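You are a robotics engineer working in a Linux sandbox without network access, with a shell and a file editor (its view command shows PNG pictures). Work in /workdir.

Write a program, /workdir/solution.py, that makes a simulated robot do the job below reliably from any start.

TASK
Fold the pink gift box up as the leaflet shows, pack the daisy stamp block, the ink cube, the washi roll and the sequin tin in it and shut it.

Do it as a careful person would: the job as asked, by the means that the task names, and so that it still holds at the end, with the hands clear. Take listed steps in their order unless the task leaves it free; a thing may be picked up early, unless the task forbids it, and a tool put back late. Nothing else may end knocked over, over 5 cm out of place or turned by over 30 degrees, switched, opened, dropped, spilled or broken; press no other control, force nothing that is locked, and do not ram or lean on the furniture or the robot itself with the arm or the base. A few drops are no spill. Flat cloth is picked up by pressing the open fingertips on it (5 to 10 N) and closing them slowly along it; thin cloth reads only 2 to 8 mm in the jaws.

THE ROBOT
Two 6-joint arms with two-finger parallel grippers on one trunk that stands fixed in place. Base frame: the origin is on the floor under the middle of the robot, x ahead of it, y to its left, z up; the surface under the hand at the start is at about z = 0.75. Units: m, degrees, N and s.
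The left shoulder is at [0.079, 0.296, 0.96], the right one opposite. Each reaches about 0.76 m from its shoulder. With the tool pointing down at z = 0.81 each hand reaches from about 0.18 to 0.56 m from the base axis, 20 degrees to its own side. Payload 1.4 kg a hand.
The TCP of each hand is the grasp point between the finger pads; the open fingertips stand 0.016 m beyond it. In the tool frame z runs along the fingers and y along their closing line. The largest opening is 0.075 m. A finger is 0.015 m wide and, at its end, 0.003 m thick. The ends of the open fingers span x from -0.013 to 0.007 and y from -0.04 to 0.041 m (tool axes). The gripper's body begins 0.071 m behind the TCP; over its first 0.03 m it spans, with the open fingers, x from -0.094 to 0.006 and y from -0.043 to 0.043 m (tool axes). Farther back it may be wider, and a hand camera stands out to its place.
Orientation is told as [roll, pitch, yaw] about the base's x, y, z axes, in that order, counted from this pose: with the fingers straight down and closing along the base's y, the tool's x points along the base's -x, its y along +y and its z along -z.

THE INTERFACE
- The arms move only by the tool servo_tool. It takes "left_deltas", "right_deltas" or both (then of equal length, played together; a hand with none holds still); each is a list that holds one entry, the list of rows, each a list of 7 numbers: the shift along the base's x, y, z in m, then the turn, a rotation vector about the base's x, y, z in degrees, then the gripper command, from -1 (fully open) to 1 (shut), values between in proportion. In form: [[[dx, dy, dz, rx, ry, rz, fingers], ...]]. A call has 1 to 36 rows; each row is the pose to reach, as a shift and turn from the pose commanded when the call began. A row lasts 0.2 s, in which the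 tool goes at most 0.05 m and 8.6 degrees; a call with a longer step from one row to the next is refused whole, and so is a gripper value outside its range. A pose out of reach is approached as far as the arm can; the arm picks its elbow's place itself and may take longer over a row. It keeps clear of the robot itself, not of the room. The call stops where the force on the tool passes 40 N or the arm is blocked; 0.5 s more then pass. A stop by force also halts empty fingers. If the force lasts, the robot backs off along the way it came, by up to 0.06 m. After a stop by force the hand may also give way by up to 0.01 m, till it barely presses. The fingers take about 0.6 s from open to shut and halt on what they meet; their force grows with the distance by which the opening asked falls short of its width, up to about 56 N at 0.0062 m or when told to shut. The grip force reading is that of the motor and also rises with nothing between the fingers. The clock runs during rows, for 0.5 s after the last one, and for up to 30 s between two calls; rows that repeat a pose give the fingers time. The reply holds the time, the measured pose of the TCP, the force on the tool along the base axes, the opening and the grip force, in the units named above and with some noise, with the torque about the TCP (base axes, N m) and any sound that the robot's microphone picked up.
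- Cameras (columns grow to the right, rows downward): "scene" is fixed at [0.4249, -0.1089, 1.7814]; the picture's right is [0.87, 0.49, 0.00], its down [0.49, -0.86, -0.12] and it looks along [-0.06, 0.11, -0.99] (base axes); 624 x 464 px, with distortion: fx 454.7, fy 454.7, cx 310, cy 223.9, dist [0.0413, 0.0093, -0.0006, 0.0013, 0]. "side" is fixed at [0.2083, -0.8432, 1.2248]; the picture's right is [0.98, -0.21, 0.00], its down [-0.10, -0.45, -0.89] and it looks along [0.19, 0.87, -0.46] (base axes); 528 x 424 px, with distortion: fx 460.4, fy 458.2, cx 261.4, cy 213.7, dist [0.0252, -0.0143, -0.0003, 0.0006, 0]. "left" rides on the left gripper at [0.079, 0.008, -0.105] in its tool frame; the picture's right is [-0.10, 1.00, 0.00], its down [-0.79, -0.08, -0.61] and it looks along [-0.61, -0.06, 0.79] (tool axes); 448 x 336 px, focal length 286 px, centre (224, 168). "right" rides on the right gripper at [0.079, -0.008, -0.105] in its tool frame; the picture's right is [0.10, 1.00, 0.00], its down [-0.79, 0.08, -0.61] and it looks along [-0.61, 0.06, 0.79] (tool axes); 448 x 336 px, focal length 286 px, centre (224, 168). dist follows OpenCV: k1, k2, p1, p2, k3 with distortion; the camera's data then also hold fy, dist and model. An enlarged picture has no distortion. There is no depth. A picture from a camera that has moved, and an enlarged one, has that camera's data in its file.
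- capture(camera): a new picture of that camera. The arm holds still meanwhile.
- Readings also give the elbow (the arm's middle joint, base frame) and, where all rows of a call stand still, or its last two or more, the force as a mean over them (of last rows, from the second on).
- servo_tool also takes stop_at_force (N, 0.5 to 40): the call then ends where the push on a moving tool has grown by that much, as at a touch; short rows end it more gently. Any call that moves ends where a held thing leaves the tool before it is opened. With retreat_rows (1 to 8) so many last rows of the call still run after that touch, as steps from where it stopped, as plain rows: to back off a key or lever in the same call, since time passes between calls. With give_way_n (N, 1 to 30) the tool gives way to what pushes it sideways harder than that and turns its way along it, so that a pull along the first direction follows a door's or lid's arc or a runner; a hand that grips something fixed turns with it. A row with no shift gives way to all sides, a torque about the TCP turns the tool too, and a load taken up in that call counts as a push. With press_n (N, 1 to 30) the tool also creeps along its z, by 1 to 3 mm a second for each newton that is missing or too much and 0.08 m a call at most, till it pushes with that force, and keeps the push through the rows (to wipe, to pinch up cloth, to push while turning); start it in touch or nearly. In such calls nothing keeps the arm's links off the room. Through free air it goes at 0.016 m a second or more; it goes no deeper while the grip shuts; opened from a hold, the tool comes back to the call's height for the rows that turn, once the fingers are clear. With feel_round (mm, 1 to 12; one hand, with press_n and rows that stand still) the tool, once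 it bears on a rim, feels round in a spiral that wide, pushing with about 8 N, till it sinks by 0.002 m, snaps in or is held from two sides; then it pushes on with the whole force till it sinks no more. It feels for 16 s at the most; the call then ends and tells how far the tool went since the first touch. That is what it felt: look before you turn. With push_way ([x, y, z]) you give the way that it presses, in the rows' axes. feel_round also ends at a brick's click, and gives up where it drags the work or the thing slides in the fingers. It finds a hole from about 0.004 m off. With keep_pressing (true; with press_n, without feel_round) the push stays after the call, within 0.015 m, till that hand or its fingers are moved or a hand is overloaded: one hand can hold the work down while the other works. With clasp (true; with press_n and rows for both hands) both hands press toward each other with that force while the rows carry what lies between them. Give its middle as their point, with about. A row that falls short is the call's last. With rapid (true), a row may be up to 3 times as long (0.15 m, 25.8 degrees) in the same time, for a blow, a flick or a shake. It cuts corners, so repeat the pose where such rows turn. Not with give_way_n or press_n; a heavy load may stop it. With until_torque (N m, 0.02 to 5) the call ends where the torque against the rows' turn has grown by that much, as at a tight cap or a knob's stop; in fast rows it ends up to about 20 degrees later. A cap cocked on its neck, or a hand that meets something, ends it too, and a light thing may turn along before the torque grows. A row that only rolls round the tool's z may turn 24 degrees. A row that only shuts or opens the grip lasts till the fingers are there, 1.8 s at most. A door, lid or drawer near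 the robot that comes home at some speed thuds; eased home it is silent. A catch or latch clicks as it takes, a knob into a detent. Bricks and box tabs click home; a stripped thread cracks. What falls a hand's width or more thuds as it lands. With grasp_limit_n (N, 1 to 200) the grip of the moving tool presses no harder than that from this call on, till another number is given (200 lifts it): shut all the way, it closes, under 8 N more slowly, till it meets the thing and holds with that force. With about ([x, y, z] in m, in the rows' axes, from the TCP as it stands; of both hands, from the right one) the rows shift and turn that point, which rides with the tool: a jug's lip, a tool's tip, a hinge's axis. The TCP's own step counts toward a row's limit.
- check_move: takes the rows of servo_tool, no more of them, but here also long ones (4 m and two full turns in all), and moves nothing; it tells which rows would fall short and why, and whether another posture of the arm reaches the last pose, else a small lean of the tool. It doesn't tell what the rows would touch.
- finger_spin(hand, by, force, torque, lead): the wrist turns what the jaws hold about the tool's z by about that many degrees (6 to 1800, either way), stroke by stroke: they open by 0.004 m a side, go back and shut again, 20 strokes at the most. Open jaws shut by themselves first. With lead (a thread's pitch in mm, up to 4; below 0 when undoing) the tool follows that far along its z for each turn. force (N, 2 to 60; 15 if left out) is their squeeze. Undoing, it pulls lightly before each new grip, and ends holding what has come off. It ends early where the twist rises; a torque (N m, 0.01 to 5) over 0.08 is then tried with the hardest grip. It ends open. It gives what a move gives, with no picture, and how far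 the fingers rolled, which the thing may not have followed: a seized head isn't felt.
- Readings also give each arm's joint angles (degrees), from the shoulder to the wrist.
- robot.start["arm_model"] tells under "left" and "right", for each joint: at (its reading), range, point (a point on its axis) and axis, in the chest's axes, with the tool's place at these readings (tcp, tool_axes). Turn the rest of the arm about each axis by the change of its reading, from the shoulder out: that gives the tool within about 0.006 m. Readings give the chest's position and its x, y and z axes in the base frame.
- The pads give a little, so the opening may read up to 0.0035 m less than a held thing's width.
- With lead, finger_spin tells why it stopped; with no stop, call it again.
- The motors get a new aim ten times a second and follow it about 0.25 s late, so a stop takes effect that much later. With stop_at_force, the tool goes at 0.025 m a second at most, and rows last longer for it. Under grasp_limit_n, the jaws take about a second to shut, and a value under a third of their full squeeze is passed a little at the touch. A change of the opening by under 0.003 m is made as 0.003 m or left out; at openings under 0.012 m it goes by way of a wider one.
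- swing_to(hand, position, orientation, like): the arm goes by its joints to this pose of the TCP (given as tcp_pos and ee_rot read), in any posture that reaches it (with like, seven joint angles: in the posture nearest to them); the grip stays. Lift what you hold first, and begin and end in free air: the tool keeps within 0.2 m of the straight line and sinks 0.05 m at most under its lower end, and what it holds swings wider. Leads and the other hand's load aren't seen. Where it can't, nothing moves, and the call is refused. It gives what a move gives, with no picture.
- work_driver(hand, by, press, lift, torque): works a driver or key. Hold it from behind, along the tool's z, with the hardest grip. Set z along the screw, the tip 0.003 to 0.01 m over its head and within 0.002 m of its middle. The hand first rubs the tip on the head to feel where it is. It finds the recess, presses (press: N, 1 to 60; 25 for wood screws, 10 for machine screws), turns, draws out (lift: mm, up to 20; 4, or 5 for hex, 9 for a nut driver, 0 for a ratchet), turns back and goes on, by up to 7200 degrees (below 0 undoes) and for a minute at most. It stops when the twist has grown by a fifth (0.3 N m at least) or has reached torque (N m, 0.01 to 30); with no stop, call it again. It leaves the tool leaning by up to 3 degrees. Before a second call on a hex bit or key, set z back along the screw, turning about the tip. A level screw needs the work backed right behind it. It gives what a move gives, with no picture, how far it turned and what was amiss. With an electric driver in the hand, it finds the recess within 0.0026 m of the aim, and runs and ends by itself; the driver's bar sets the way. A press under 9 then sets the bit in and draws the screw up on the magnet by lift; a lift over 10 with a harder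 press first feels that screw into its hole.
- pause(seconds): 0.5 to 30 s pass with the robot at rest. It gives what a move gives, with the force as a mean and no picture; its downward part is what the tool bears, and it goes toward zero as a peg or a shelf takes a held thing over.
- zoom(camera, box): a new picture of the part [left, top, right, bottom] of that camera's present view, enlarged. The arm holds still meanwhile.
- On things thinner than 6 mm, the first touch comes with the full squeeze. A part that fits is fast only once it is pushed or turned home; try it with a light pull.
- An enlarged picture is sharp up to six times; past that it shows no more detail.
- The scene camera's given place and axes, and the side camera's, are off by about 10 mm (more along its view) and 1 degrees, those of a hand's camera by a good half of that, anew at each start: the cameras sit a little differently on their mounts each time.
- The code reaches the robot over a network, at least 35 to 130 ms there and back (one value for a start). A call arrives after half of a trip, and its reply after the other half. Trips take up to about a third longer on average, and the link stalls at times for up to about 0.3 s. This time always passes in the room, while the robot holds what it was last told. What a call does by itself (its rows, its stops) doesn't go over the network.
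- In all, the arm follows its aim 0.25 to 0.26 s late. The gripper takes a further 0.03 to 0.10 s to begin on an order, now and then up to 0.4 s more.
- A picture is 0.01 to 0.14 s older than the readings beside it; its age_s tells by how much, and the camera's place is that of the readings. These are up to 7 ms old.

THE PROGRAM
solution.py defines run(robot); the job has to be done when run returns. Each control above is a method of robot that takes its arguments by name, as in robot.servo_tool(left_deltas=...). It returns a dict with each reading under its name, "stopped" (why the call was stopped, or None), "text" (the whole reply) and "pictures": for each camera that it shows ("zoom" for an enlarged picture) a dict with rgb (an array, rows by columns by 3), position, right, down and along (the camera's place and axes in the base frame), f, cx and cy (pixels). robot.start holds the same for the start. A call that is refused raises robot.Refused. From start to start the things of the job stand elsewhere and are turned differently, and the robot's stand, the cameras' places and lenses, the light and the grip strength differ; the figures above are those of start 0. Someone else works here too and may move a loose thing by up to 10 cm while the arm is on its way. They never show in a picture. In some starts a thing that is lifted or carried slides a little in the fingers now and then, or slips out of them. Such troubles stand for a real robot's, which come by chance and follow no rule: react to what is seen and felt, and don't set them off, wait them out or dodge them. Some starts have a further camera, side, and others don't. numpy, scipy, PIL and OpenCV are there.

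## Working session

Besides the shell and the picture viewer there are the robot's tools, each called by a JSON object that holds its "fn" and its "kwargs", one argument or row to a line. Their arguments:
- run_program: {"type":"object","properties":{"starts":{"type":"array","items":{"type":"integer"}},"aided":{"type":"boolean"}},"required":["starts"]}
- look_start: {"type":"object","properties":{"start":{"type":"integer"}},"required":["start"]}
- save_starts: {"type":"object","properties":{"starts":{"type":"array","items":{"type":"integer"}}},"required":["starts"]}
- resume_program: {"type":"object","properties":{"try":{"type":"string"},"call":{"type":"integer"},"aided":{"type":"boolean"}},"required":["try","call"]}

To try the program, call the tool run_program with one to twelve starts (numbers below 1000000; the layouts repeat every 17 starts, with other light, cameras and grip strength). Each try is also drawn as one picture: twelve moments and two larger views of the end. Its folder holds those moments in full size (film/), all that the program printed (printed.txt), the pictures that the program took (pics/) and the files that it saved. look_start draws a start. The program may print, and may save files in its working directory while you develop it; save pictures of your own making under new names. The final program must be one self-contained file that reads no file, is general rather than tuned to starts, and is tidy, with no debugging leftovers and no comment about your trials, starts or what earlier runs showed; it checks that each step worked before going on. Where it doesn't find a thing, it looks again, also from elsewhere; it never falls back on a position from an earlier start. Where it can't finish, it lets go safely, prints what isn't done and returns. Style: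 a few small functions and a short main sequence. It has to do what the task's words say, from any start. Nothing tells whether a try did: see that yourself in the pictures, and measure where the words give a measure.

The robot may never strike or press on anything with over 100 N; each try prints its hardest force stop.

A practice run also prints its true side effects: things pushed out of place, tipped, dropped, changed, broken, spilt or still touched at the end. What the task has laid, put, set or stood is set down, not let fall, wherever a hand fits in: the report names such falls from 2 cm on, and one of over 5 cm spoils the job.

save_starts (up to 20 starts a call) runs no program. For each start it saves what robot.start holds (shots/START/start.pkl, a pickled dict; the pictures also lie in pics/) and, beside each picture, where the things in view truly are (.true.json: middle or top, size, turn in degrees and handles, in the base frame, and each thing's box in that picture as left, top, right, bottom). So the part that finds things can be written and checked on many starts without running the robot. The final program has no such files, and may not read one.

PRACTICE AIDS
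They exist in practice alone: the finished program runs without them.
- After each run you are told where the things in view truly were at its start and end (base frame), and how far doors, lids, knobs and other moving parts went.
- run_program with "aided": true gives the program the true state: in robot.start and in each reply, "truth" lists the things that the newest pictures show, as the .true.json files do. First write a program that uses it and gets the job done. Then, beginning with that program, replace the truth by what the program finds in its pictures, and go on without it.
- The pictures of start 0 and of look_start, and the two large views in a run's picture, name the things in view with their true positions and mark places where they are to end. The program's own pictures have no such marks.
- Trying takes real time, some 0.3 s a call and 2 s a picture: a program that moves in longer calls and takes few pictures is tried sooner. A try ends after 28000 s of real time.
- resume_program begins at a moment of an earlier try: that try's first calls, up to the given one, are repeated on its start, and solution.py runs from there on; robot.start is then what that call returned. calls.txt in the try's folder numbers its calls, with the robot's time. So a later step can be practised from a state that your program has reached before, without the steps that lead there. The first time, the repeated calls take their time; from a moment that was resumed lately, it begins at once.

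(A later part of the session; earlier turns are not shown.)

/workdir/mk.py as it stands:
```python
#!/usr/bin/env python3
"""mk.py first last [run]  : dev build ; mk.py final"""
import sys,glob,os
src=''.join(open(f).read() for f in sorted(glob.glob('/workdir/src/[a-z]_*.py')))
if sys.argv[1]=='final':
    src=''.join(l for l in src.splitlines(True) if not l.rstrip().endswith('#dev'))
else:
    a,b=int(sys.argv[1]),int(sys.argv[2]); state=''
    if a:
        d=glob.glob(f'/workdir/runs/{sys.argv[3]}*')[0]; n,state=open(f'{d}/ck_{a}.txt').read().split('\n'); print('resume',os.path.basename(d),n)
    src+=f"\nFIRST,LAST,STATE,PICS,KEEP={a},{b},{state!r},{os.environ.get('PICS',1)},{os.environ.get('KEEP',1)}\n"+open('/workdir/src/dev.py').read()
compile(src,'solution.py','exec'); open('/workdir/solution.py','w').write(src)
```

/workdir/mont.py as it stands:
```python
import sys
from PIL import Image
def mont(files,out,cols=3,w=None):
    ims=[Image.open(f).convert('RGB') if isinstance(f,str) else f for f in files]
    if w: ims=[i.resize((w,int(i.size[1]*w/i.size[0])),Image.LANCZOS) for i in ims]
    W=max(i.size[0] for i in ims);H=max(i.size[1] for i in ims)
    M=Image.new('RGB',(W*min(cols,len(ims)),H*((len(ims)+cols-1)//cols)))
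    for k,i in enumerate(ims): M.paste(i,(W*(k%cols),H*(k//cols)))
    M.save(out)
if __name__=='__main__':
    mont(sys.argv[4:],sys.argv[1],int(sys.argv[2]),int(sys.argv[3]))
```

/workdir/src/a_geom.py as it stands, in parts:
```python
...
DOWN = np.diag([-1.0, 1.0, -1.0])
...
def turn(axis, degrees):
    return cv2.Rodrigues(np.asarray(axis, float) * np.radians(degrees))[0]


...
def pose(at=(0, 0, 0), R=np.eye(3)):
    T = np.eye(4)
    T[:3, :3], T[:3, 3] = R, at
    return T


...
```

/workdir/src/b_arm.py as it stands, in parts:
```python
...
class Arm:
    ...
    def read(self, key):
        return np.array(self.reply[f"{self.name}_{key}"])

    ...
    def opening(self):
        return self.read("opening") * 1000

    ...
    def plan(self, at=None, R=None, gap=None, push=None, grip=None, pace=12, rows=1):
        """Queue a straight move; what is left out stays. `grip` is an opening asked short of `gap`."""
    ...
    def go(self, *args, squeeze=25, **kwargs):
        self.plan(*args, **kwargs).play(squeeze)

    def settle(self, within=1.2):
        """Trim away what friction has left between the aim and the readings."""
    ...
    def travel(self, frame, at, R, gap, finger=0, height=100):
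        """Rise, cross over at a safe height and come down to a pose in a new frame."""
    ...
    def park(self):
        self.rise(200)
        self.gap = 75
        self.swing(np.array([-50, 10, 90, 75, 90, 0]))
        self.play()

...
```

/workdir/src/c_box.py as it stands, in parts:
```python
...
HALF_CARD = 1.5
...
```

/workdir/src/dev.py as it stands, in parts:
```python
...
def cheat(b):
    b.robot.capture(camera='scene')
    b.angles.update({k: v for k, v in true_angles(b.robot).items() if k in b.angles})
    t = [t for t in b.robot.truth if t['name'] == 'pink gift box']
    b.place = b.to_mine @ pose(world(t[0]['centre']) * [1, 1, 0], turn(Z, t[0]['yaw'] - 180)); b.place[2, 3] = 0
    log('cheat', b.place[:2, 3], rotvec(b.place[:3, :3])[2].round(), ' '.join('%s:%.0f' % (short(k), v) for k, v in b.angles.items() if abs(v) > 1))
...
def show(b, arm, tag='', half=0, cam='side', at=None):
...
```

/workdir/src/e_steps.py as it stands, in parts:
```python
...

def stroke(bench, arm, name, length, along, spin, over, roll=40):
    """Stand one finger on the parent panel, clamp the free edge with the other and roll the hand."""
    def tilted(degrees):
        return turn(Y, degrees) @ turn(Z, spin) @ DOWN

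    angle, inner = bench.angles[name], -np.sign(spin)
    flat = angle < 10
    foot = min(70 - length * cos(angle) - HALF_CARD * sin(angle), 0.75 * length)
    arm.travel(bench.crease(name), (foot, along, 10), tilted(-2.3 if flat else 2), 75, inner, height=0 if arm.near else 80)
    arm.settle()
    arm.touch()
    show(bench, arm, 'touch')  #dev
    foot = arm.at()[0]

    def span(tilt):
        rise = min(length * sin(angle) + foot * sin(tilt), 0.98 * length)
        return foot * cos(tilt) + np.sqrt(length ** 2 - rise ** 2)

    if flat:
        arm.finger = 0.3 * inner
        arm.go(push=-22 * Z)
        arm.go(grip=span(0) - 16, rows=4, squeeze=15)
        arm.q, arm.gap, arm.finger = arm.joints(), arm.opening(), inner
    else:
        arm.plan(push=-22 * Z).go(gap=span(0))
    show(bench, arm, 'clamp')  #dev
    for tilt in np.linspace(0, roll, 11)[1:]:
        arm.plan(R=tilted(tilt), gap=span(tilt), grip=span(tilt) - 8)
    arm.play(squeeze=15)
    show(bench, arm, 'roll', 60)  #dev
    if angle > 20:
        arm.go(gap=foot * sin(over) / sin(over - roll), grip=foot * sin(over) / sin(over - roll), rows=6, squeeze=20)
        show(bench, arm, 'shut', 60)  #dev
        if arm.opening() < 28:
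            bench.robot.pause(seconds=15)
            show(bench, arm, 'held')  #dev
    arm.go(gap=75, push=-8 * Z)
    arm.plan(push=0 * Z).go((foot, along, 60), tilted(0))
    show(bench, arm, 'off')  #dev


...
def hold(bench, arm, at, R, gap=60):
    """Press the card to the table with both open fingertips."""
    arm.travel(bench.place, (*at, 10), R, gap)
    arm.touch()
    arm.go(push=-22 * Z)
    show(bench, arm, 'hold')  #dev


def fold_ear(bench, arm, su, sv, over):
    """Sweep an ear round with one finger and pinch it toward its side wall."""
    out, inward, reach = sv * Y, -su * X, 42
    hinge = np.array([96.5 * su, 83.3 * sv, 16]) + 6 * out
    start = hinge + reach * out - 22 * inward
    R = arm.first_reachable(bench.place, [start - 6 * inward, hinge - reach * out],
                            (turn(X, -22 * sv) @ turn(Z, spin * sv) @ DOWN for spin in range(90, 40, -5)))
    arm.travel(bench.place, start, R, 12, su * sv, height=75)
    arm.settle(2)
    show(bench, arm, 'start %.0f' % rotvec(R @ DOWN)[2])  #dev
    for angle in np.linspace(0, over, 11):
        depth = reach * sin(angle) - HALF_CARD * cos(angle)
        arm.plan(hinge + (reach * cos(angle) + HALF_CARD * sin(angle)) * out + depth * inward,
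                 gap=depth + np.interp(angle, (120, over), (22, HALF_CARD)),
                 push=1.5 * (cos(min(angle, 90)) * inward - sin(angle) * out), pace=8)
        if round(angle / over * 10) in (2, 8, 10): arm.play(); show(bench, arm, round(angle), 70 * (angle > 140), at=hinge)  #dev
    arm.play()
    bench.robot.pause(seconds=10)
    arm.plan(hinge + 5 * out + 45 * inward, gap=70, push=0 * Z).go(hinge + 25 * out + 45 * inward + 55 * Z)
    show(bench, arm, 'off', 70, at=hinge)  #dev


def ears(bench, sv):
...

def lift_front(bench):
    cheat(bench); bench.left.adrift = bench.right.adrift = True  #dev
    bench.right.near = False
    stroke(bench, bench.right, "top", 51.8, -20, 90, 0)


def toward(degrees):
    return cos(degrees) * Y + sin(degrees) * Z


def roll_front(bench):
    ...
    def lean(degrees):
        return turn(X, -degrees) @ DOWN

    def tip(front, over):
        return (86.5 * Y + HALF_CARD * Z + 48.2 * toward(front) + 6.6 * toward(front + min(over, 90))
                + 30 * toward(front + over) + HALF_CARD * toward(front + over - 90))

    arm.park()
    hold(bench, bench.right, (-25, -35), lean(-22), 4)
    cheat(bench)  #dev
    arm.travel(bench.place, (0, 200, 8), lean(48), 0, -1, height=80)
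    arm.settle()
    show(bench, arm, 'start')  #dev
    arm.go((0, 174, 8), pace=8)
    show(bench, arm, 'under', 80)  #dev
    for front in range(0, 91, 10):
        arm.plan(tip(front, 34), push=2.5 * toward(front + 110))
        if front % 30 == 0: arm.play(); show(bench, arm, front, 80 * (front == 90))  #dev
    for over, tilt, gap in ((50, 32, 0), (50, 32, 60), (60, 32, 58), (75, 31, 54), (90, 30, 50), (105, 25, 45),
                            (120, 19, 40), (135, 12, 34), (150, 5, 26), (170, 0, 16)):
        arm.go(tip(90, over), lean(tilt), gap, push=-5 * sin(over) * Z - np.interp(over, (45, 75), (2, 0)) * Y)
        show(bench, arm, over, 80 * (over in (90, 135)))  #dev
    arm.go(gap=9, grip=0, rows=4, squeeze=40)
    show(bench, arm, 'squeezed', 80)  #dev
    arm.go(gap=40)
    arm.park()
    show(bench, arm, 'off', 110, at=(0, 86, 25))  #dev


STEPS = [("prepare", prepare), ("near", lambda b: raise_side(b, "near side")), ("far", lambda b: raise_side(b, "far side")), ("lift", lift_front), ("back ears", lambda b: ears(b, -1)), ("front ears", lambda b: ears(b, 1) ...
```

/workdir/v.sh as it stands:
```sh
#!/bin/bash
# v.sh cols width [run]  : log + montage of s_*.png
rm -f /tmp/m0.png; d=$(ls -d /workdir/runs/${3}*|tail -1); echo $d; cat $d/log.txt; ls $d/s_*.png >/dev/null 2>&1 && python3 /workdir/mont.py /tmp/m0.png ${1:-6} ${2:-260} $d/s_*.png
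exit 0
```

```bash
cd /workdir && ./v.sh 3 330
```

```text
/workdir/runs/032_start9
hold r [-26 -36   3] e [ 0 -2 -2] F [ 2 -3 25] Ty-0.1 o3/0 box [0 0 0 0 0] fbe:86 ffe:89 fs:81 nbe:88 nfe:82 ns:70 top:16
cheat [ 366.3 -153.3] 5.0 top:16 fs:81 ffe:89 fbe:86 ns:70 nfe:82 nbe:88
start l [  1 200   8] e [1 0 0] F [ 1  0 -1] Ty0.1 o0/3 box [0 0 0 0 0] 
under l [ -1 180   4] e [-1  6 -4] F [-2  4  2] Ty-0.0 o0/3 box [0 0 0 0 0] inner:1
0 l [  2 169  22] e [2 3 2] F [-1  3  0] Ty-0.1 o0/3 box [0 0 0 0 0] front:5 inner:6 top:26
30 l [  2 146  56] e [ 2  1 -1] F [ 0  3 -3] Ty-0.0 o0/3 box [0 0 0 0 0] front:28 inner:7 top:30
60 l [  1 108  82] e [ 1 -2  2] F [-2  4  1] Ty-0.0 o0/3 box [0 0 0 0 0] front:59
90 l [-1 68 82] e [-1  0  1] F [-2  4  1] Ty0.0 o0/2 box [0 0 0 0 0] front:86 nfe:92
50 l [-2 57 75] e [-2 -3  0] F [-3  2  4] Ty0.0 o0/3 box [0 0 0 0 0] ffe:99 front:92 inner:10 nfe:103 top:36
50 l [-2 58 75] e [-2 -2  0] F [ 3 -1  3] Ty0.0 o60/1 box [0 0 0 0 0] ffe:102 ns:73
60 l [-4 54 69] e [-4 -1  0] F [-2  3  5] Ty-0.0 o57/1 box [0 0 0 0 0] ffe:107 front:93 inner:12 nfe:106 top:41
75 l [-4 51 62] e [-4  0  2] F [-2  3  7] Ty-0.0 o54/1 box [0 0 0 0 0] ffe:110 inner:13 nfe:110 ns:76 top:49
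90 l [-5 51 56] e [-5  1  5] F [-2  4  8] Ty0.0 o51/2 box [0 0 0 0 0] inner:14 nfe:112 ns:79 top:57
105 l [-5 50 54] e [-5 -1 11] F [-2  4 10] Ty0.0 o45/1 box [0 0 0 0 0] nfe:114 ns:81 top:61
120 l [-5 50 53] e [-5 -3 17] F [-2  5 10] Ty-0.0 o40/1 box [0 0 0 0 0] ffe:111 fs:83 ns:82 top:64
135 l [-4 52 51] e [-4 -6 21] F [-2  5 10] Ty-0.0 o36/8 box [0 0 0 0 0] inner:18 ns:83
150 l [-3 58 51] e [-3 -6 26] F [-2  5 12] Ty0.0 o26/2 box [0 0 0 0 0] fs:84 front:92 nfe:112 top:66
170 l [-3 62 51] e [ -3 -11  31] F [-3  4 10] Ty0.0 o17/0 box [0 0 0 0 0] ffe:109 inner:15 nfe:110 top:67
squeezed l [-3 61 50] e [ -3 -12  30] F [-3  4 10] Ty0.0 o0/39 box [0 0 0 0 0] fs:85 inner:14 ns:85 top:71
off l [-34 644 230] e [-1 -1  0] F [2 2 2] Ty0.0 o75/0 box [0 1 0 0 0] ffe:89 fs:82 front:52 inner:7 nfe:82 ns:80 top:40
== done 6 front call 279 sim 553 real 250
```

View /tmp/m0.png

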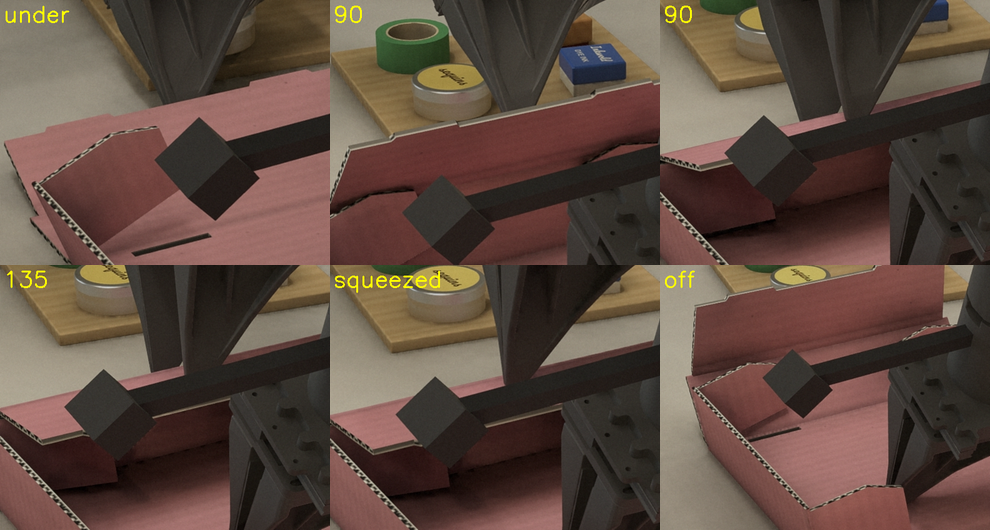

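```bash
cd /workdir
python3 - <<'E'
p='src/e_steps.py'; s=open(p).read()
s=s.replace("def stroke(bench, arm, name, length, along, spin, over, roll=40):","def stroke(bench, arm, name, length, along, spin, over, roll=40, near=False):")
s=s.replace("0.75 * length)\n","5 if near else 0.75 * length)\n")
s=s.replace("tilted(-2.3 if flat else 2), 75, inner","tilted(-2.8 if flat else 2), 58 if near else 75, inner")
s=s.replace('''        arm.go(push=-22 * Z)
        arm.go(grip=span(0)''','''        if near:
            foot = 1
            arm.go(grip=length + foot, rows=4, squeeze=40)
            show(bench, arm, 'slid')  #dev
            arm.gap = arm.opening()
        arm.go(push=-22 * Z)
        arm.go(grip=span(0)''')
s=s.replace("    if angle > 20:\n        arm.go(gap=foot","    if angle > 35 and over:\n        arm.go(gap=foot")
s=s.replace('''    stroke(bench, bench.right, "top", 51.8, -20, 90, 0)''','''    stroke(bench, bench.right, "inner", 45.2, -20, 90, 0, 55, True)
    cheat(bench); bench.right.near = True  #dev
    stroke(bench, bench.right, "inner", 45.2, -20, 90, 0, 48)''')
a=s.index("    def tip(front"); b=s.index("    arm.go(gap=9, grip=0")
s=s[:a]+'''    def tip(front, over):
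        return (86.5 * Y + HALF_CARD * Z + 48.2 * toward(front) + 6.6 * toward(front + max(over - 90, 10))
                + 28 * toward(front + over) + HALF_CARD * toward(front + over - 90))

    arm.park()
    hold(bench, bench.right, (-25, -35), lean(-22), 4)
    cheat(bench)  #dev
    arm.travel(bench.place, (0, 190, 12), lean(45), 0, -1, height=80)
    arm.settle()
    show(bench, arm, 'start')  #dev
    for front, over, tilt, gap, push in (
            (0, 50, 45, 0, (-1, 1)), (15, 62, 40, 0, (-2, 2)), (30, 62, 35, 25, (-2.5, 1.5)), (45, 62, 30, 52, (-3, 1)),
            (60, 65, 30, 52, (-3, 0)), (75, 75, 30, 52, (-3, -1.5)), (85, 90, 30, 50, (-2, -4)),
            (88, 105, 28, 42, (-2, -5)), (88, 120, 20, 37, (-2, -5)), (88, 135, 12, 31, (-3, -4)),
            (88, 150, 5, 24, (-4, -3)), (88, 170, 0, 15, (-4, -3))):
        arm.go(tip(front, over), lean(tilt), gap, (0, *push))
        show(bench, arm, (front, over), 80 * (over in (105, 135)))  #dev
'''+s[b:]
open(p,'w').write(s)
E
./mk.py 3 6 026
```

```text
resume 026_start9 162
```

{"fn": "resume_program", "kwargs": {
  "try": "026_start9",
  "call": 162,
  "aided": true
}}

```text
start 9: the program ran to its end; ended at 561 s after 121 calls; force stops 0; side effects: kit box is still touched; picture: runs/033_start9/film.png
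truly, at the start (base frame, m): pink gift box middle [0.398, -0.153, 0.751], turned -177.0 degrees; daisy stamp block middle [0.499, 0.195, 0.768], turned -88.0 degrees; pink gift box inside top [0.398, -0.155, 0.753], turned -177.0 degrees; ink cube middle [0.497, 0.115, 0.768], turned -98.0 degrees; washi roll middle [0.409, 0.198, 0.768], turned 88.0 degrees; sequin tin middle [0.407, 0.118, 0.767], turned -82.0 degrees; order board middle [0.453, 0.156, 0.754], turned -92.0 degrees; pink gift box right front ear middle [0.272, -0.047, 0.751], turned to -0.0 degrees (shut 90.0, open 0.0); pink gift box right side middle [0.278, -0.16, 0.751], turned to 0.0 degrees (shut 90.0, open 0.0); pink gift box front wall middle [0.392, -0.043, 0.751], turned to -0.0 degrees (shut 90.0, open 0.0); pink gift box wall top middle [0.391, -0.015, 0.751], turned to -0.0 degrees (shut 90.0, open 0.0); pink gift box inner wall middle [0.389, 0.012, 0.751], turned to 0.0 degrees (shut 90.0, open 0.0); pink gift box right back ear middle [0.284, -0.27, 0.751], turned to 0.0 degrees (shut 90.0, open 0.0); pink gift box back wall middle [0.404, -0.264, 0.751], turned to -0.0 degrees (shut 90.0, open 0.0); pink gift box left front ear middle [0.513, -0.035, 0.751], turned to -0.0 degrees (shut 90.0, open 0.0); pink gift box left side middle [0.519, -0.147, 0.751], turned to 0.0 degrees (shut 90.0, open 0.0)
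truly, at the end (base frame, m): pink gift box middle [0.422, -0.189, 0.751], turned 167.0 degrees; daisy stamp block middle [0.499, 0.195, 0.768], turned -88.0 degrees; pink gift box inside top [0.422, -0.191, 0.753], turned 167.0 degrees; ink cube middle [0.497, 0.115, 0.768], turned -98.0 degrees; washi roll middle [0.409, 0.198, 0.768], turned 88.0 degrees; sequin tin middle [0.407, 0.118, 0.767], turned -82.0 degrees; pink gift box right side middle [0.324, -0.167, 0.775], turned to 79.4 degrees (shut 90.0, open 0.0); pink gift box front wall middle [0.446, -0.081, 0.751], turned to -0.0 degrees (shut 90.0, open 0.0); pink gift box wall top middle [0.452, -0.054, 0.752], turned to 0.7 degrees (shut 90.0, open 0.0); pink gift box right front ear middle [0.349, -0.057, 0.775], turned to 1.2 degrees (shut 90.0, open 0.0); pink gift box right back ear middle [0.331, -0.255, 0.78], turned to 88.3 degrees (shut 90.0, open 0.0); pink gift box inner wall middle [0.457, -0.035, 0.768], turned to 44.0 degrees (shut 90.0, open 0.0); pink gift box back wall middle [0.398, -0.297, 0.752], turned to 0.2 degrees (shut 90.0, open 0.0); pink gift box left front ear middle [0.545, -0.101, 0.775], turned to -0.3 degrees (shut 90.0, open 0.0); pink gift box left back ear middle [0.476, -0.287, 0.78], turned to 87.3 degrees (shut 90.0, open 0.0); pink gift box left side middle [0.52, -0.211, 0.775], turned to 80.7 degrees (shut 90.0, open 0.0)
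truly, parts that move: pink gift box right front ear turns from 90 (shut) to 0 (open) degrees: -0 at the start, -1.2 to 1.4 on the way, 1.2 at the end; pink gift box right side turns from 90 (shut) to 0 (open) degrees: 0 at the start, 0 to 92.2 on the way, 79.4 at the end; pink gift box front wall turns from 90 (shut) to 0 (open) degrees: -0 at the start, -3.2 to 2.3 on the way, -0 at the end; pink gift box wall top turns from 90 (shut) to 0 (open) degrees: -0 at the start, -5.1 to 8.1 on the way, 0.7 at the end; pink gift box inner wall turns from 90 (shut) to 0 (open) degrees: 0 at the start, 0 to 107.6 on the way, 44 at the end; pink gift box right back ear turns from 90 (shut) to 0 (open) degrees: 0 at the start, -1.3 to 148.3 on the way, 88.3 at the end; pink gift box back wall turns from 90 (shut) to 0 (open) degrees: -0 at the start, -0.1 to 13.3 on the way, 0.2 at the end; pink gift box left front ear turns from 90 (shut) to 0 (open) degrees: -0 at the start, -0.4 to -0 on the way, -0.3 at the end
```

```bash
cd /workdir && ./v.sh 5 260 | grep -v '^\(29\|116\|start\) '
```

```text
/workdir/runs/033_start9
cheat [ 366.3 -151.3] 5.0 fs:82 ns:79 nbe:-1
touch r [  3 -20   1] e [0 0 0] F [0 1 7] Ty-0.2 o58/0 box [0 0 1 0 0] fs:82 nbe:-1 nfe:-1 ns:79
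slid r [-16 -21   0] e [2 0 0] F [0 1 5] Ty-0.1 o47/3 box [0 1 1 0 0] 
clamp r [  0 -21  -2] e [0 0 0] F [ 0  2 26] Ty-0.4 o47/14 box [0 1 1 0 0] 
roll r [  4 -23  -3] e [ 4 -2 -1] F [ 3 -2 26] Ty-0.4 o42/12 box [0 1 1 0 0] inner:54 top:5
off r [ -3 -17  59] e [-4  3 -1] F [ 2 -3  0] Ty0.0 o75/0 box [0 1 1 0 0] inner:22 top:-0
cheat [ 366.3 -150.3] 5.0 inner:22 fs:82 ns:79 nfe:-1 nbe:-1
touch r [ 29 -23   1] e [0 0 0] F [0 0 6] Ty-0.2 o75/0 box [0 0 1 0 0] 
clamp r [ 29 -22  -1] e [ 0  1 -2] F [-2  1 20] Ty-0.8 o72/5 box [0 1 1 0 0] 
roll r [ 32 -24  -4] e [ 3 -1 -5] F [ 2 -1 24] Ty-0.1 o36/0 box [0 1 1 0 0] inner:108 top:8
off r [ 29 -20  59] e [ 1  0 -1] F [ 2 -2  0] Ty0.0 o75/0 box [0 1 1 0 0] inner:53 top:1
== done 3 lift call 194 sim 363 real 45
cheat [ 366.3 -149.3] 5.0 top:1 inner:53 fs:82 ns:79 nfe:-1 nbe:-1
hold l [-10 123  -3] e [-8  3 -6] F [ 0  0 24] Ty-0.1 o60/0 box [0 0 1 0 0] 
145 r [-74 -54  16] e [-3  1  0] F [ 1 -2 -1] Ty-0.0 o26/1 box [0 0 1 0 0] nbe:148 ns:87
off r [ -52 -114   69] e [-1  0 -2] F [ 0  0 -1] Ty0.0 o70/0 box [0 0 1 0 0] nbe:88 ns:80
145 r [ 74 -56  16] e [2 0 0] F [ 3 -2 -1] Ty0.0 o25/1 box [0 0 1 0 0] fbe:147 fs:88
off r [  52 -115   70] e [ 0 -1 -1] F [ 0 -1  0] Ty-0.0 o70/0 box [0 0 1 0 0] fbe:88 fs:81
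== done 4 back ears call 228 sim 439 real 120
cheat [ 366.3 -149.3] 5.0 top:1 inner:53 fs:81 fbe:88 ns:79 nfe:-1 nbe:-1
hold r [  -4 -121    3] e [-3 -2 -3] F [-2  1 27] Ty-0.5 o60/0 box [-1  0  1  0  0] 
145 l [-86  85  12] e [-15  29  -4] F [-6 14 12] Ty-0.6 o26/0 box [ 25 -20   0  -9   0] inner:56
off l [-54 110  71] e [-3 -4  0] F [ 1 -1 -1] Ty-0.0 o70/0 box [ 32 -27   1 -12   0] inner:53 ns:80
145 l [70 99  0] e [ -2  43 -16] F [-1 13  3] Ty0.0 o27/2 box [ 41 -39   2 -17   1] inner:68
off l [ 46 115  65] e [-5  0 -6] F [ 1 -1 -2] Ty-0.0 o70/0 box [ 40 -45  21 -18  13] back:13 inner:51 nbe:90 top:2
== done 5 front ears call 262 sim 522 real 204
hold r [-26 -36   3] e [ 0 -2 -3] F [ 0 -3 25] Ty-0.1 o4/0 box [ 41 -41   0 -18   0] back:0 front:0 inner:44 nbe:88 top:1
cheat [ 410.2 -186.5] -13.0 inner:44 fs:81 fbe:87 ns:79 nfe:1 nbe:88
(0, 50) l [  2 159  25] e [ 2 -1  1] F [ 1  1 -1] Ty0.0 o0/3 box [0 0 0 0 0] front:2 inner:50
(15, 62) l [  1 144  40] e [ 1 -2 -3] F [ 0  1 -4] Ty-0.1 o0/3 box [0 0 0 0 0] inner:74 top:7
(30, 62) l [  1 124  66] e [  1 -10   8] F [-3  1  0] Ty0.0 o25/0 box [0 0 0 0 0] inner:54 top:1
(45, 62) l [ -1 100  79] e [ -1 -18  11] F [-5  2  0] Ty-0.1 o52/0 box [0 0 0 0 0] inner:44
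(60, 65) l [-5 82 78] e [ -5 -16   5] F [-3  1  0] Ty-0.0 o52/0 box [0 0 0 0 0] 
(75, 75) l [-8 66 64] e [ -8 -10  -6] F [-5  2  0] Ty-0.0 o52/0 box [0 0 0 0 0] 
(85, 90) l [-12  63  38] e [-12   1 -22] F [-5  2  0] Ty-0.1 o49/0 box [0 0 0 0 0] 
(88, 105) l [-11  62  25] e [-11   3 -26] F [-3  2  0] Ty-0.0 o41/0 box [0 0 0 0 0] front:-0
IK short left 3 [40.3 83.1 10.9 68.9 69.6 31.4]
IK short left 10 [41.4 82.8 10.9 70.4 73.3 32. ]
(88, 120) l [-22  67  32] e [-14   3 -10] F [-8  5  0] Ty-0.1 o37/0 box [0 0 0 0 0] 
IK short left 12 [42.5 82.7 10.9 72.  76.9 32.6]
IK short left 23 [43.5 82.6 10.9 73.3 80.5 33.3]
FAILED front Stuck('the left hand cannot reach') 
```

View /tmp/m0.png

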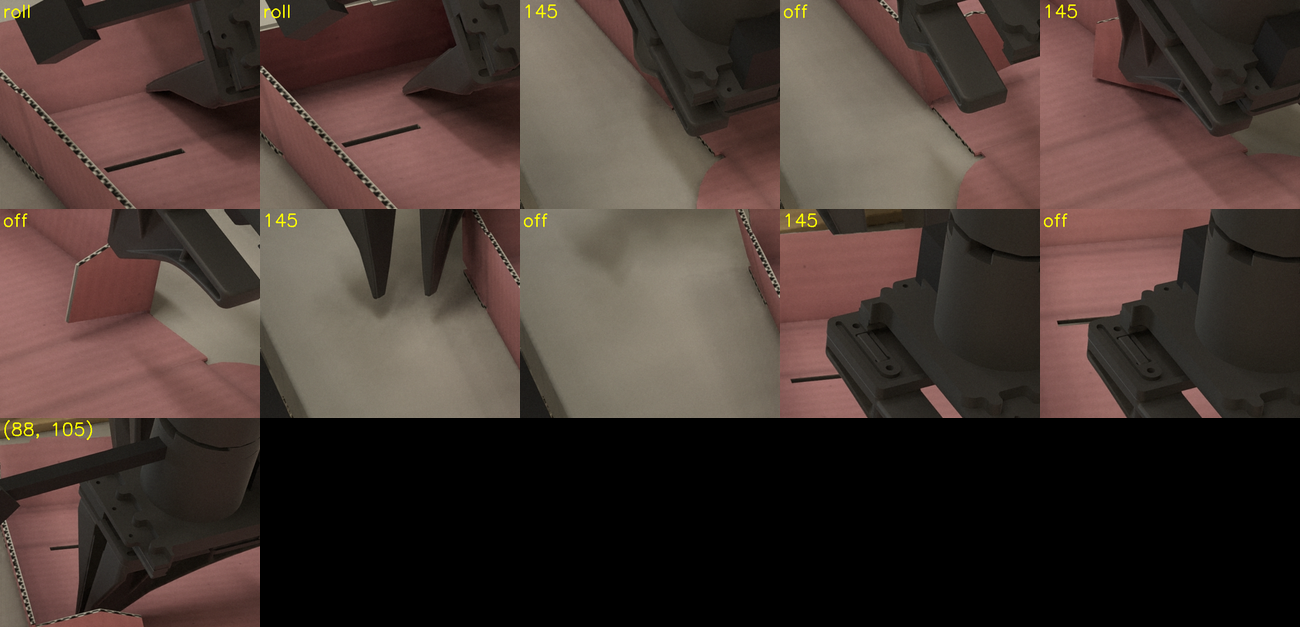

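```bash
cd /workdir
python3 - <<'E'
p='src/e_steps.py'; s=open(p).read()
s=s.replace('''45.2, -20, 90, 0, 48)''','''45.2, -20, 90, 0, 42)
    arm = bench.right
    arm.plan((10, -20, 32), gap=20).plan((-20, -20, 30)).go((-36, -20, 13))
    show(bench, arm, 'laid')  #dev''')
s=s.replace("+ 28 * toward(front + over)","+ 26 * toward(front + over)")
a=s.index("    arm.travel(bench.place, (0, 190, 12)"); b=s.index("    arm.go(gap=9, grip=0")
s=s[:a]+'''    arm.travel(bench.place, (0, 197, 6), lean(38), 0, -1, height=80)
    arm.settle()
    show(bench, arm, 'start')  #dev
    arm.plan((0, 182, 7), pace=6).go((0, 165, 18), pace=6)
    show(bench, arm, 'under')  #dev
    for front, over, tilt, gap in ((0, 80, 35, 0), (15, 85, 35, 0), (30, 85, 32, 25), (42, 85, 30, 52),
                                   (58, 85, 30, 52), (72, 88, 30, 52), (85, 92, 30, 48), (88, 105, 28, 40),
                                   (88, 120, 20, 35), (88, 135, 12, 29), (88, 150, 5, 23), (88, 170, 0, 15)):
        push = 4.5 * toward(front + min(over, 105) + 90) + 1.5 * toward(front + min(over, 105))
        arm.go(tip(front, over), lean(tilt), gap, push)
        show(bench, arm, (front, over), 80 * (over in (105, 135)))  #dev
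'''+s[b:]
s=s.replace("70 * (angle > 140), at=hinge)","0)").replace("show(bench, arm, 'off', 70, at=hinge)","show(bench, arm, 'off')").replace("in (2, 8, 10)","in (10,)").replace("show(bench, arm, 'roll', 60)","show(bench, arm, 'roll')")
open(p,'w').write(s)
E
./mk.py 3 6 026
```

```text
resume 026_start9 162
```

{"fn": "resume_program", "kwargs": {
  "try": "026_start9",
  "call": 162,
  "aided": true
}}

```text
start 9: the program ran to its end; ended at 570 s after 111 calls; force stops 0; side effects: kit box is still touched; picture: runs/034_start9/film.png
truly, at the start (base frame, m): pink gift box middle [0.398, -0.153, 0.751], turned -177.0 degrees; daisy stamp block middle [0.499, 0.195, 0.768], turned -88.0 degrees; pink gift box inside top [0.398, -0.155, 0.753], turned -177.0 degrees; ink cube middle [0.497, 0.115, 0.768], turned -98.0 degrees; washi roll middle [0.409, 0.198, 0.768], turned 88.0 degrees; sequin tin middle [0.407, 0.118, 0.767], turned -82.0 degrees; order board middle [0.453, 0.156, 0.754], turned -92.0 degrees; pink gift box right front ear middle [0.272, -0.047, 0.751], turned to -0.0 degrees (shut 90.0, open 0.0); pink gift box right side middle [0.278, -0.16, 0.751], turned to 0.0 degrees (shut 90.0, open 0.0); pink gift box front wall middle [0.392, -0.043, 0.751], turned to -0.0 degrees (shut 90.0, open 0.0); pink gift box wall top middle [0.391, -0.015, 0.751], turned to -0.0 degrees (shut 90.0, open 0.0); pink gift box inner wall middle [0.389, 0.012, 0.751], turned to 0.0 degrees (shut 90.0, open 0.0); pink gift box right back ear middle [0.284, -0.27, 0.751], turned to 0.0 degrees (shut 90.0, open 0.0); pink gift box back wall middle [0.404, -0.264, 0.751], turned to -0.0 degrees (shut 90.0, open 0.0); pink gift box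 left front ear middle [0.513, -0.035, 0.751], turned to -0.0 degrees (shut 90.0, open 0.0); pink gift box left side middle [0.519, -0.147, 0.751], turned to 0.0 degrees (shut 90.0, open 0.0)
truly, at the end (base frame, m): pink gift box middle [0.363, -0.159, 0.751], turned -167.0 degrees; daisy stamp block middle [0.499, 0.195, 0.768], turned -88.0 degrees; pink gift box inside top [0.363, -0.161, 0.753], turned -167.0 degrees; ink cube middle [0.497, 0.115, 0.768], turned -98.0 degrees; washi roll middle [0.409, 0.198, 0.768], turned 88.0 degrees; sequin tin middle [0.407, 0.118, 0.767], turned -82.0 degrees; pink gift box back wall middle [0.387, -0.267, 0.752], turned to 0.1 degrees (shut 90.0, open 0.0); pink gift box right back ear middle [0.307, -0.258, 0.781], turned to 88.0 degrees (shut 90.0, open 0.0); pink gift box right side middle [0.263, -0.181, 0.775], turned to 75.8 degrees (shut 90.0, open 0.0); pink gift box left back ear middle [0.461, -0.224, 0.784], turned to 85.3 degrees (shut 90.0, open 0.0); pink gift box left side middle [0.467, -0.136, 0.773], turned to 65.4 degrees (shut 90.0, open 0.0); pink gift box front wall middle [0.338, -0.051, 0.752], turned to 0.6 degrees (shut 90.0, open 0.0); pink gift box right front ear middle [0.262, -0.078, 0.78], turned to 51.2 degrees (shut 90.0, open 0.0); pink gift box wall top middle [0.332, -0.024, 0.752], turned to 0.5 degrees (shut 90.0, open 0.0); pink gift box lid middle [0.41, -0.37, 0.752], turned to -0.1 degrees (shut 90.0, open 0.0); pink gift box left front ear middle [0.439, -0.027, 0.775], turned to 6.0 degrees (shut 90.0, open 0.0)
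truly, parts that move: pink gift box right front ear turns from 90 (shut) to 0 (open) degrees: -0 at the start, -1.2 to 72.8 on the way, 51.2 at the end; pink gift box right side turns from 90 (shut) to 0 (open) degrees: 0 at the start, 0 to 87.2 on the way, 75.8 at the end; pink gift box front wall turns from 90 (shut) to 0 (open) degrees: -0 at the start, -2.1 to 0.8 on the way, 0.6 at the end; pink gift box wall top turns from 90 (shut) to 0 (open) degrees: -0 at the start, -1.4 to 5.8 on the way, 0.5 at the end; pink gift box inner wall turns from 90 (shut) to 0 (open) degrees: 0 at the start, 0 to 82.6 on the way, 78.9 at the end; pink gift box right back ear turns from 90 (shut) to 0 (open) degrees: 0 at the start, -1.3 to 148.5 on the way, 88 at the end; pink gift box back wall turns from 90 (shut) to 0 (open) degrees: -0 at the start, -0.1 to 0.5 on the way, 0.1 at the end; pink gift box left front ear turns from 90 (shut) to 0 (open) degrees: -0 at the start, -0.4 to 14.3 on the way, 6 at the end
```

```bash
cd /workdir && ./v.sh 4 300 | grep -v '^\(touch\|cheat\|hold\) '
```

```text
/workdir/runs/034_start9
slid r [-14 -21   0] e [0 0 0] F [0 1 4] Ty-0.1 o47/4 box [0 1 1 0 0] 
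clamp r [  2 -22  -3] e [0 0 0] F [-1  2 25] Ty-0.3 o47/14 box [0 0 1 0 0] 
roll r [  5 -23  -3] e [ 3 -1  0] F [ 1  0 26] Ty-0.4 o42/12 box [0 0 1 0 0] inner:53 top:5
off r [ -4 -17  57] e [-5  3 -3] F [ 2 -3  0] Ty0.0 o75/0 box [0 1 1 0 0] inner:22 top:-0
clamp r [ 29 -20  -1] e [ 1  1 -2] F [-2  0 19] Ty-0.8 o71/4 box [0 0 1 0 0] 
roll r [ 30 -23  -1] e [ 3 -1 -2] F [ 2 -2 26] Ty-0.2 o50/3 box [0 0 1 0 0] inner:83 top:6
off r [ 28 -21  59] e [ 0 -1 -1] F [ 2 -3 -1] Ty0.0 o75/0 box [0 0 1 0 0] inner:40 top:1
laid r [-32 -21  14] e [ 4 -1  1] F [ 3 -3  2] Ty-0.1 o20/0 box [-1  5  1  0  0] inner:27 top:-1
== done 3 lift call 194 sim 365 real 45
start -89 r [-120 -130   17] e [-1  1  1] F [ 1  1 -1] Ty0.0 o12/0 box [0 1 1 0 0] 
145 r [-74 -53  17] e [-3  2  1] F [ 1 -1 -2] Ty-0.0 o25/0 box [0 1 0 0 0] nbe:148 ns:87
off r [ -50 -114   70] e [ 1  0 -2] F [ 0  0 -1] Ty-0.0 o70/0 box [0 1 1 0 0] nbe:88 ns:80
start -89 r [ 117 -131   16] e [-2  0  0] F [-1  0  0] Ty-0.0 o12/0 box [0 1 1 0 0] 
145 r [ 72 -55  15] e [ 1  1 -1] F [ 3 -2  0] Ty0.0 o27/0 box [0 1 1 0 0] fbe:143 fs:87
off r [  52 -115   69] e [ 1 -1 -2] F [ 0  0 -1] Ty0.0 o70/0 box [0 1 1 0 0] fbe:86 fs:81
== done 4 back ears call 218 sim 438 real 117
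start 49 l [-118  131   16] e [ 1 -1  0] F [0 1 0] Ty0.0 o12/0 box [0 0 1 0 0] 
145 l [-82  96   4] e [-11  40 -12] F [-2 14 11] Ty-0.1 o37/24 box [ 2 -1  0  0  0] inner:64 nfe:73 top:6
off l [-51 116  67] e [ 0  1 -4] F [ 0 -1 -1] Ty-0.1 o70/0 box [ 2 -1  0  0  0] inner:40 nfe:52 top:1
start 69 l [118 131  16] e [0 0 0] F [ 0  0 -1] Ty-0.0 o12/0 box [ 2 -1  0  0  0] 
145 l [93 60 22] e [22  4  6] F [0 5 1] Ty0.0 o29/0 box [-7 -5  0  3  0] ffe:6 fs:92
off l [ 50 115  67] e [-2  0 -4] F [ 0 -2 -1] Ty-0.1 o70/0 box [-17  -3   0   7   0] fs:82
== done 5 front ears call 242 sim 516 real 190
start l [  0 196   6] e [ 0 -1  0] F [1 1 0] Ty-0.0 o0/28 box [0 0 0 0 0] 
under l [  2 170  15] e [ 2  5 -3] F [ 0  1 -2] Ty-0.0 o0/28 box [0 0 0 0 0] 
(0, 80) l [  2 156  25] e [ 2  9 -3] F [ 1  8 -2] Ty-0.1 o0/28 box [0 0 1 0 0] ffe:7 fs:72 inner:58 top:2
(15, 85) l [  2 155  27] e [  2  19 -16] F [ 1  8 -4] Ty-0.0 o0/28 box [0 0 1 0 0] inner:62
(30, 85) l [  1 152  28] e [  1  28 -26] F [ 1  9 -6] Ty0.0 o24/0 box [ 0 -2  1  0  0] fs:70 front:-1 inner:65 top:3
(42, 85) l [ -2 149  28] e [ -2  37 -32] F [ 0 10 -3] Ty-0.1 o51/0 box [-1 -4  1  1  0] ffe:9 fs:69 inner:67
(58, 85) l [ -3 148  28] e [ -3  53 -38] F [-1 16  3] Ty-0.0 o50/0 box [-1 -4  1  1  0] inner:70
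(72, 88) l [ -4 147  27] e [ -4  68 -37] F [ 1 18 11] Ty-0.0 o50/0 box [-1 -4  1  1  0] ffe:10 inner:72 top:2
(85, 92) l [ -5 145  26] e [ -5  81 -33] F [ 2 21 15] Ty0.1 o46/0 box [-1 -5  1  1  0] inner:75
(88, 105) l [ -6 145  25] e [ -6  84 -27] F [ 2 20 17] Ty0.0 o39/0 box [-1 -5  1  1  0] ffe:11 fs:68 inner:76
(88, 120) l [ -6 147  24] e [ -6  86 -20] F [ 1 16 13] Ty0.1 o35/0 box [-1 -5  1  1  0] 
(88, 135) l [ -5 149  25] e [ -5  85 -13] F [ 1 15 12] Ty-0.0 o29/0 box [-1 -5  1  1  0] ffe:12 inner:77
(88, 150) l [ -5 152  27] e [-5 84 -5] F [ 0 14  9] Ty-0.1 o24/0 box [-1 -5  1  1  0] 
(88, 170) l [ -5 152  27] e [-5 77  1] F [-1 13  9] Ty-0.2 o14/0 box [-1 -5  1  1  0] ffe:13
squeezed l [ -5 147  26] e [-5 72  0] F [-1 13  8] Ty-0.2 o0/22 box [-1 -5  1  1  0] ffe:14
off l [ 62 635 229] e [ 0 -1 -1] F [2 2 1] Ty0.0 o75/0 box [ 1 -8  0  1  0] ffe:6 fs:65 front:1 top:0
== done 6 front call 273 sim 570 real 244
```

View /tmp/m0.png

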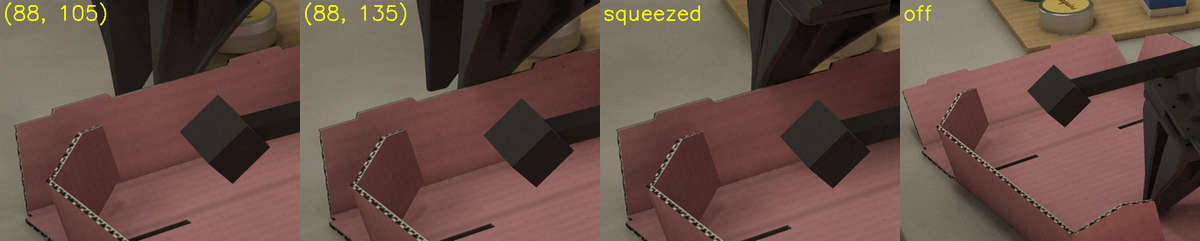

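```bash
cd /workdir
python3 - <<'E'
p='src/e_steps.py'; s=open(p).read()
s=s.replace("arm.plan((10, -20, 32), gap=20).plan((-20, -20, 30)).go((-36, -20, 13))","arm.finger = 0\n    arm.plan((-26, -20, 55), gap=4).go((-26, -20, 36))\n    arm.settle(2)\n    arm.plan((-32, -20, 24), pace=6).go((-37, -20, 14), pace=6)")
s=s.replace("(turn(X, -22 * sv) @ turn(Z, spin * sv) @ DOWN for spin","(turn(Z, spin * sv) @ turn(Y, 22) @ DOWN for spin")
s=s.replace("45.2, -20, 90, 0, 42)","45.2, -20, 90, 0, 45)")
s=s.replace('''def lift_front(''','''def carry(bench, arm, at, R, goal):
    """Take the box by a standing wall and slide it to a new place."""
    arm.travel(bench.place, at, R, 45, height=80)
    arm.settle(2)
    arm.go(gap=3, grip=0, squeeze=20)
    show(bench, arm, 'took')  #dev
    arm.frame = bench.place = goal
    arm.go(at, R, grip=0, pace=8, squeeze=20)
    arm.plan(gap=45).go(np.add(at, 45 * Z))
    show(bench, arm, 'put')  #dev


def place(bench):
    cheat(bench); bench.left.adrift = bench.right.adrift = True  #dev
    carry(bench, bench.right, (-96.5, -30, 25), turn(Z, 90) @ DOWN, pose((405, -160, 0), turn(Z, -13)))


def lift_front(''')
s=s.replace('("lift", lift_front)','("place", place), ("lift", lift_front)')
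open(p,'w').write(s)
E
./mk.py 3 7 026
```

```text
resume 026_start9 162
```

{"fn": "resume_program", "kwargs": {
  "try": "026_start9",
  "call": 162,
  "aided": true
}}

```text
start 9: the program ran to its end; ended at 511 s after 87 calls; force stops 0; side effects: kit box back is still touched; picture: runs/035_start9/film.png
truly, at the start (base frame, m): pink gift box middle [0.398, -0.153, 0.751], turned -177.0 degrees; daisy stamp block middle [0.499, 0.195, 0.768], turned -88.0 degrees; pink gift box inside top [0.398, -0.155, 0.753], turned -177.0 degrees; ink cube middle [0.497, 0.115, 0.768], turned -98.0 degrees; washi roll middle [0.409, 0.198, 0.768], turned 88.0 degrees; sequin tin middle [0.407, 0.118, 0.767], turned -82.0 degrees; order board middle [0.453, 0.156, 0.754], turned -92.0 degrees; pink gift box right front ear middle [0.272, -0.047, 0.751], turned to -0.0 degrees (shut 90.0, open 0.0); pink gift box right side middle [0.278, -0.16, 0.751], turned to 0.0 degrees (shut 90.0, open 0.0); pink gift box front wall middle [0.392, -0.043, 0.751], turned to -0.0 degrees (shut 90.0, open 0.0); pink gift box wall top middle [0.391, -0.015, 0.751], turned to -0.0 degrees (shut 90.0, open 0.0); pink gift box inner wall middle [0.389, 0.012, 0.751], turned to 0.0 degrees (shut 90.0, open 0.0); pink gift box right back ear middle [0.284, -0.27, 0.751], turned to 0.0 degrees (shut 90.0, open 0.0); pink gift box back wall middle [0.404, -0.264, 0.751], turned to -0.0 degrees (shut 90.0, open 0.0); pink gift box left front ear middle [0.513, -0.035, 0.751], turned to -0.0 degrees (shut 90.0, open 0.0); pink gift box left side middle [0.519, -0.147, 0.751], turned to 0.0 degrees (shut 90.0, open 0.0)
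truly, at the end (base frame, m): pink gift box middle [0.416, -0.169, 0.751], turned 168.0 degrees; daisy stamp block middle [0.499, 0.195, 0.768], turned -88.0 degrees; pink gift box inside top [0.416, -0.171, 0.753], turned 168.0 degrees; ink cube middle [0.497, 0.115, 0.768], turned -98.0 degrees; washi roll middle [0.409, 0.198, 0.768], turned 88.0 degrees; sequin tin middle [0.407, 0.118, 0.767], turned -82.0 degrees; pink gift box back wall middle [0.392, -0.277, 0.751], turned to -0.0 degrees (shut 90.0, open 0.0); pink gift box right front ear middle [0.364, -0.071, 0.78], turned to 86.6 degrees (shut 90.0, open 0.0); pink gift box left back ear middle [0.47, -0.268, 0.779], turned to 86.2 degrees (shut 90.0, open 0.0); pink gift box right back ear middle [0.326, -0.235, 0.78], turned to 88.4 degrees (shut 90.0, open 0.0); pink gift box lid middle [0.37, -0.38, 0.752], turned to 0.2 degrees (shut 90.0, open 0.0); pink gift box inner wall middle [0.45, -0.013, 0.767], turned to 40.9 degrees (shut 90.0, open 0.0); pink gift box wall top middle [0.446, -0.034, 0.752], turned to 0.3 degrees (shut 90.0, open 0.0); pink gift box front wall middle [0.44, -0.061, 0.752], turned to 0.0 degrees (shut 90.0, open 0.0); pink gift box right side middle [0.318, -0.147, 0.775], turned to 79.8 degrees (shut 90.0, open 0.0); pink gift box left lid wing middle [0.477, -0.407, 0.752], turned to 0.1 degrees (shut 90.0, open 0.0)
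truly, parts that move: pink gift box right front ear turns from 90 (shut) to 0 (open) degrees: -0 at the start, -1.2 to 145.9 on the way, 86.6 at the end; pink gift box right side turns from 90 (shut) to 0 (open) degrees: 0 at the start, 0 to 90.2 on the way, 79.8 at the end; pink gift box front wall turns from 90 (shut) to 0 (open) degrees: -0 at the start, -0.2 to -0 on the way, 0 at the end; pink gift box wall top turns from 90 (shut) to 0 (open) degrees: -0 at the start, -0.4 to 6.1 on the way, 0.3 at the end; pink gift box inner wall turns from 90 (shut) to 0 (open) degrees: 0 at the start, 0 to 93.4 on the way, 40.9 at the end; pink gift box right back ear turns from 90 (shut) to 0 (open) degrees: 0 at the start, -1.3 to 148.6 on the way, 88.4 at the end; pink gift box back wall turns from 90 (shut) to 0 (open) degrees: -0 at the start, -0.1 to 0.1 on the way, -0 at the end; pink gift box left front ear turns from 90 (shut) to 0 (open) degrees: -0 at the start, -0.4 to -0 on the way, -0.4 at the end
```

```bash
cd /workdir && ./v.sh 4 300 | grep -v '^\(touch\|cheat\|hold\|clamp\|slid\) '
```

```text
/workdir/runs/035_start9
took r [-96 -31  26] e [ 0 -1  1] F [-1  0 -1] Ty0.0 o2/22 box [ 0 -1  1  0  0] fs:81 nbe:-1 nfe:-1 ns:90
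put r [-95 -33  69] e [ 1 -3 -1] F [ 0  0 -1] Ty-0.1 o46/0 box [0 0 1 1 0] ns:80
== done 3 place call 171 sim 327 real 14
roll r [  5 -25  -7] e [ 6 -4 -3] F [ 4 -1 28] Ty-0.4 o42/15 box [0 1 1 0 0] inner:56 top:2
off r [ -8 -14  57] e [-9  6 -3] F [ 4 -2  0] Ty0.0 o75/0 box [0 1 1 0 0] inner:24 top:-0
roll r [ 30 -24  -4] e [ 3 -4 -5] F [ 2  1 25] Ty-0.2 o43/0 box [0 0 1 0 0] inner:93 top:6
off r [ 21 -16  57] e [-6  4 -3] F [ 3 -3  0] Ty0.0 o75/0 box [ 0 -1  1  0  0] inner:46 top:1
laid r [-38 -21  15] e [-1 -1  1] F [ 3 -2  0] Ty-0.0 o3/0 box [ 0 -7  1  0  0] inner:41
== done 4 lift call 207 sim 385 real 65
start -89 r [-118 -132   15] e [ 1 -1 -1] F [ 0  0 -2] Ty-0.0 o12/0 box [0 0 1 0 0] 
145 r [-74 -53  16] e [-3  3  0] F [-2 -2  1] Ty0.0 o25/1 box [0 0 1 0 0] nbe:148 ns:89
off r [ -51 -113   69] e [ 0  1 -2] F [ 0  1 -1] Ty-0.0 o70/0 box [0 0 1 0 0] nbe:88 ns:80
start -89 r [ 115 -131   15] e [-4  0 -1] F [ 0  1 -2] Ty-0.0 o12/0 box [0 0 1 0 0] 
145 r [ 72 -55  15] e [ 0  1 -1] F [ 3 -1  0] Ty0.1 o27/0 box [0 0 1 0 0] fbe:144 fs:87
off r [  53 -114   68] e [ 1  0 -3] F [ 0  0 -1] Ty0.0 o70/0 box [0 0 1 0 0] fbe:86 fs:81
== done 5 back ears call 233 sim 459 real 143
start 74 l [-119  133   16] e [-1  1  0] F [0 0 0] Ty0.0 o12/0 box [0 0 0 0 0] 
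145 l [-75  62  14] e [-4  6 -2] F [-3  3  2] Ty-0.1 o27/1 box [0 0 0 0 0] nfe:144 ns:89
off l [-51 113  70] e [ 0 -2 -2] F [ 0  0 -2] Ty-0.0 o70/0 box [0 0 0 0 0] nfe:87 ns:80
FAILED front ears Stuck('the left hand cannot reach') 
```

View /tmp/m0.png

```text
The path /tmp/m0.png does not exist. Please provide a valid path.
```

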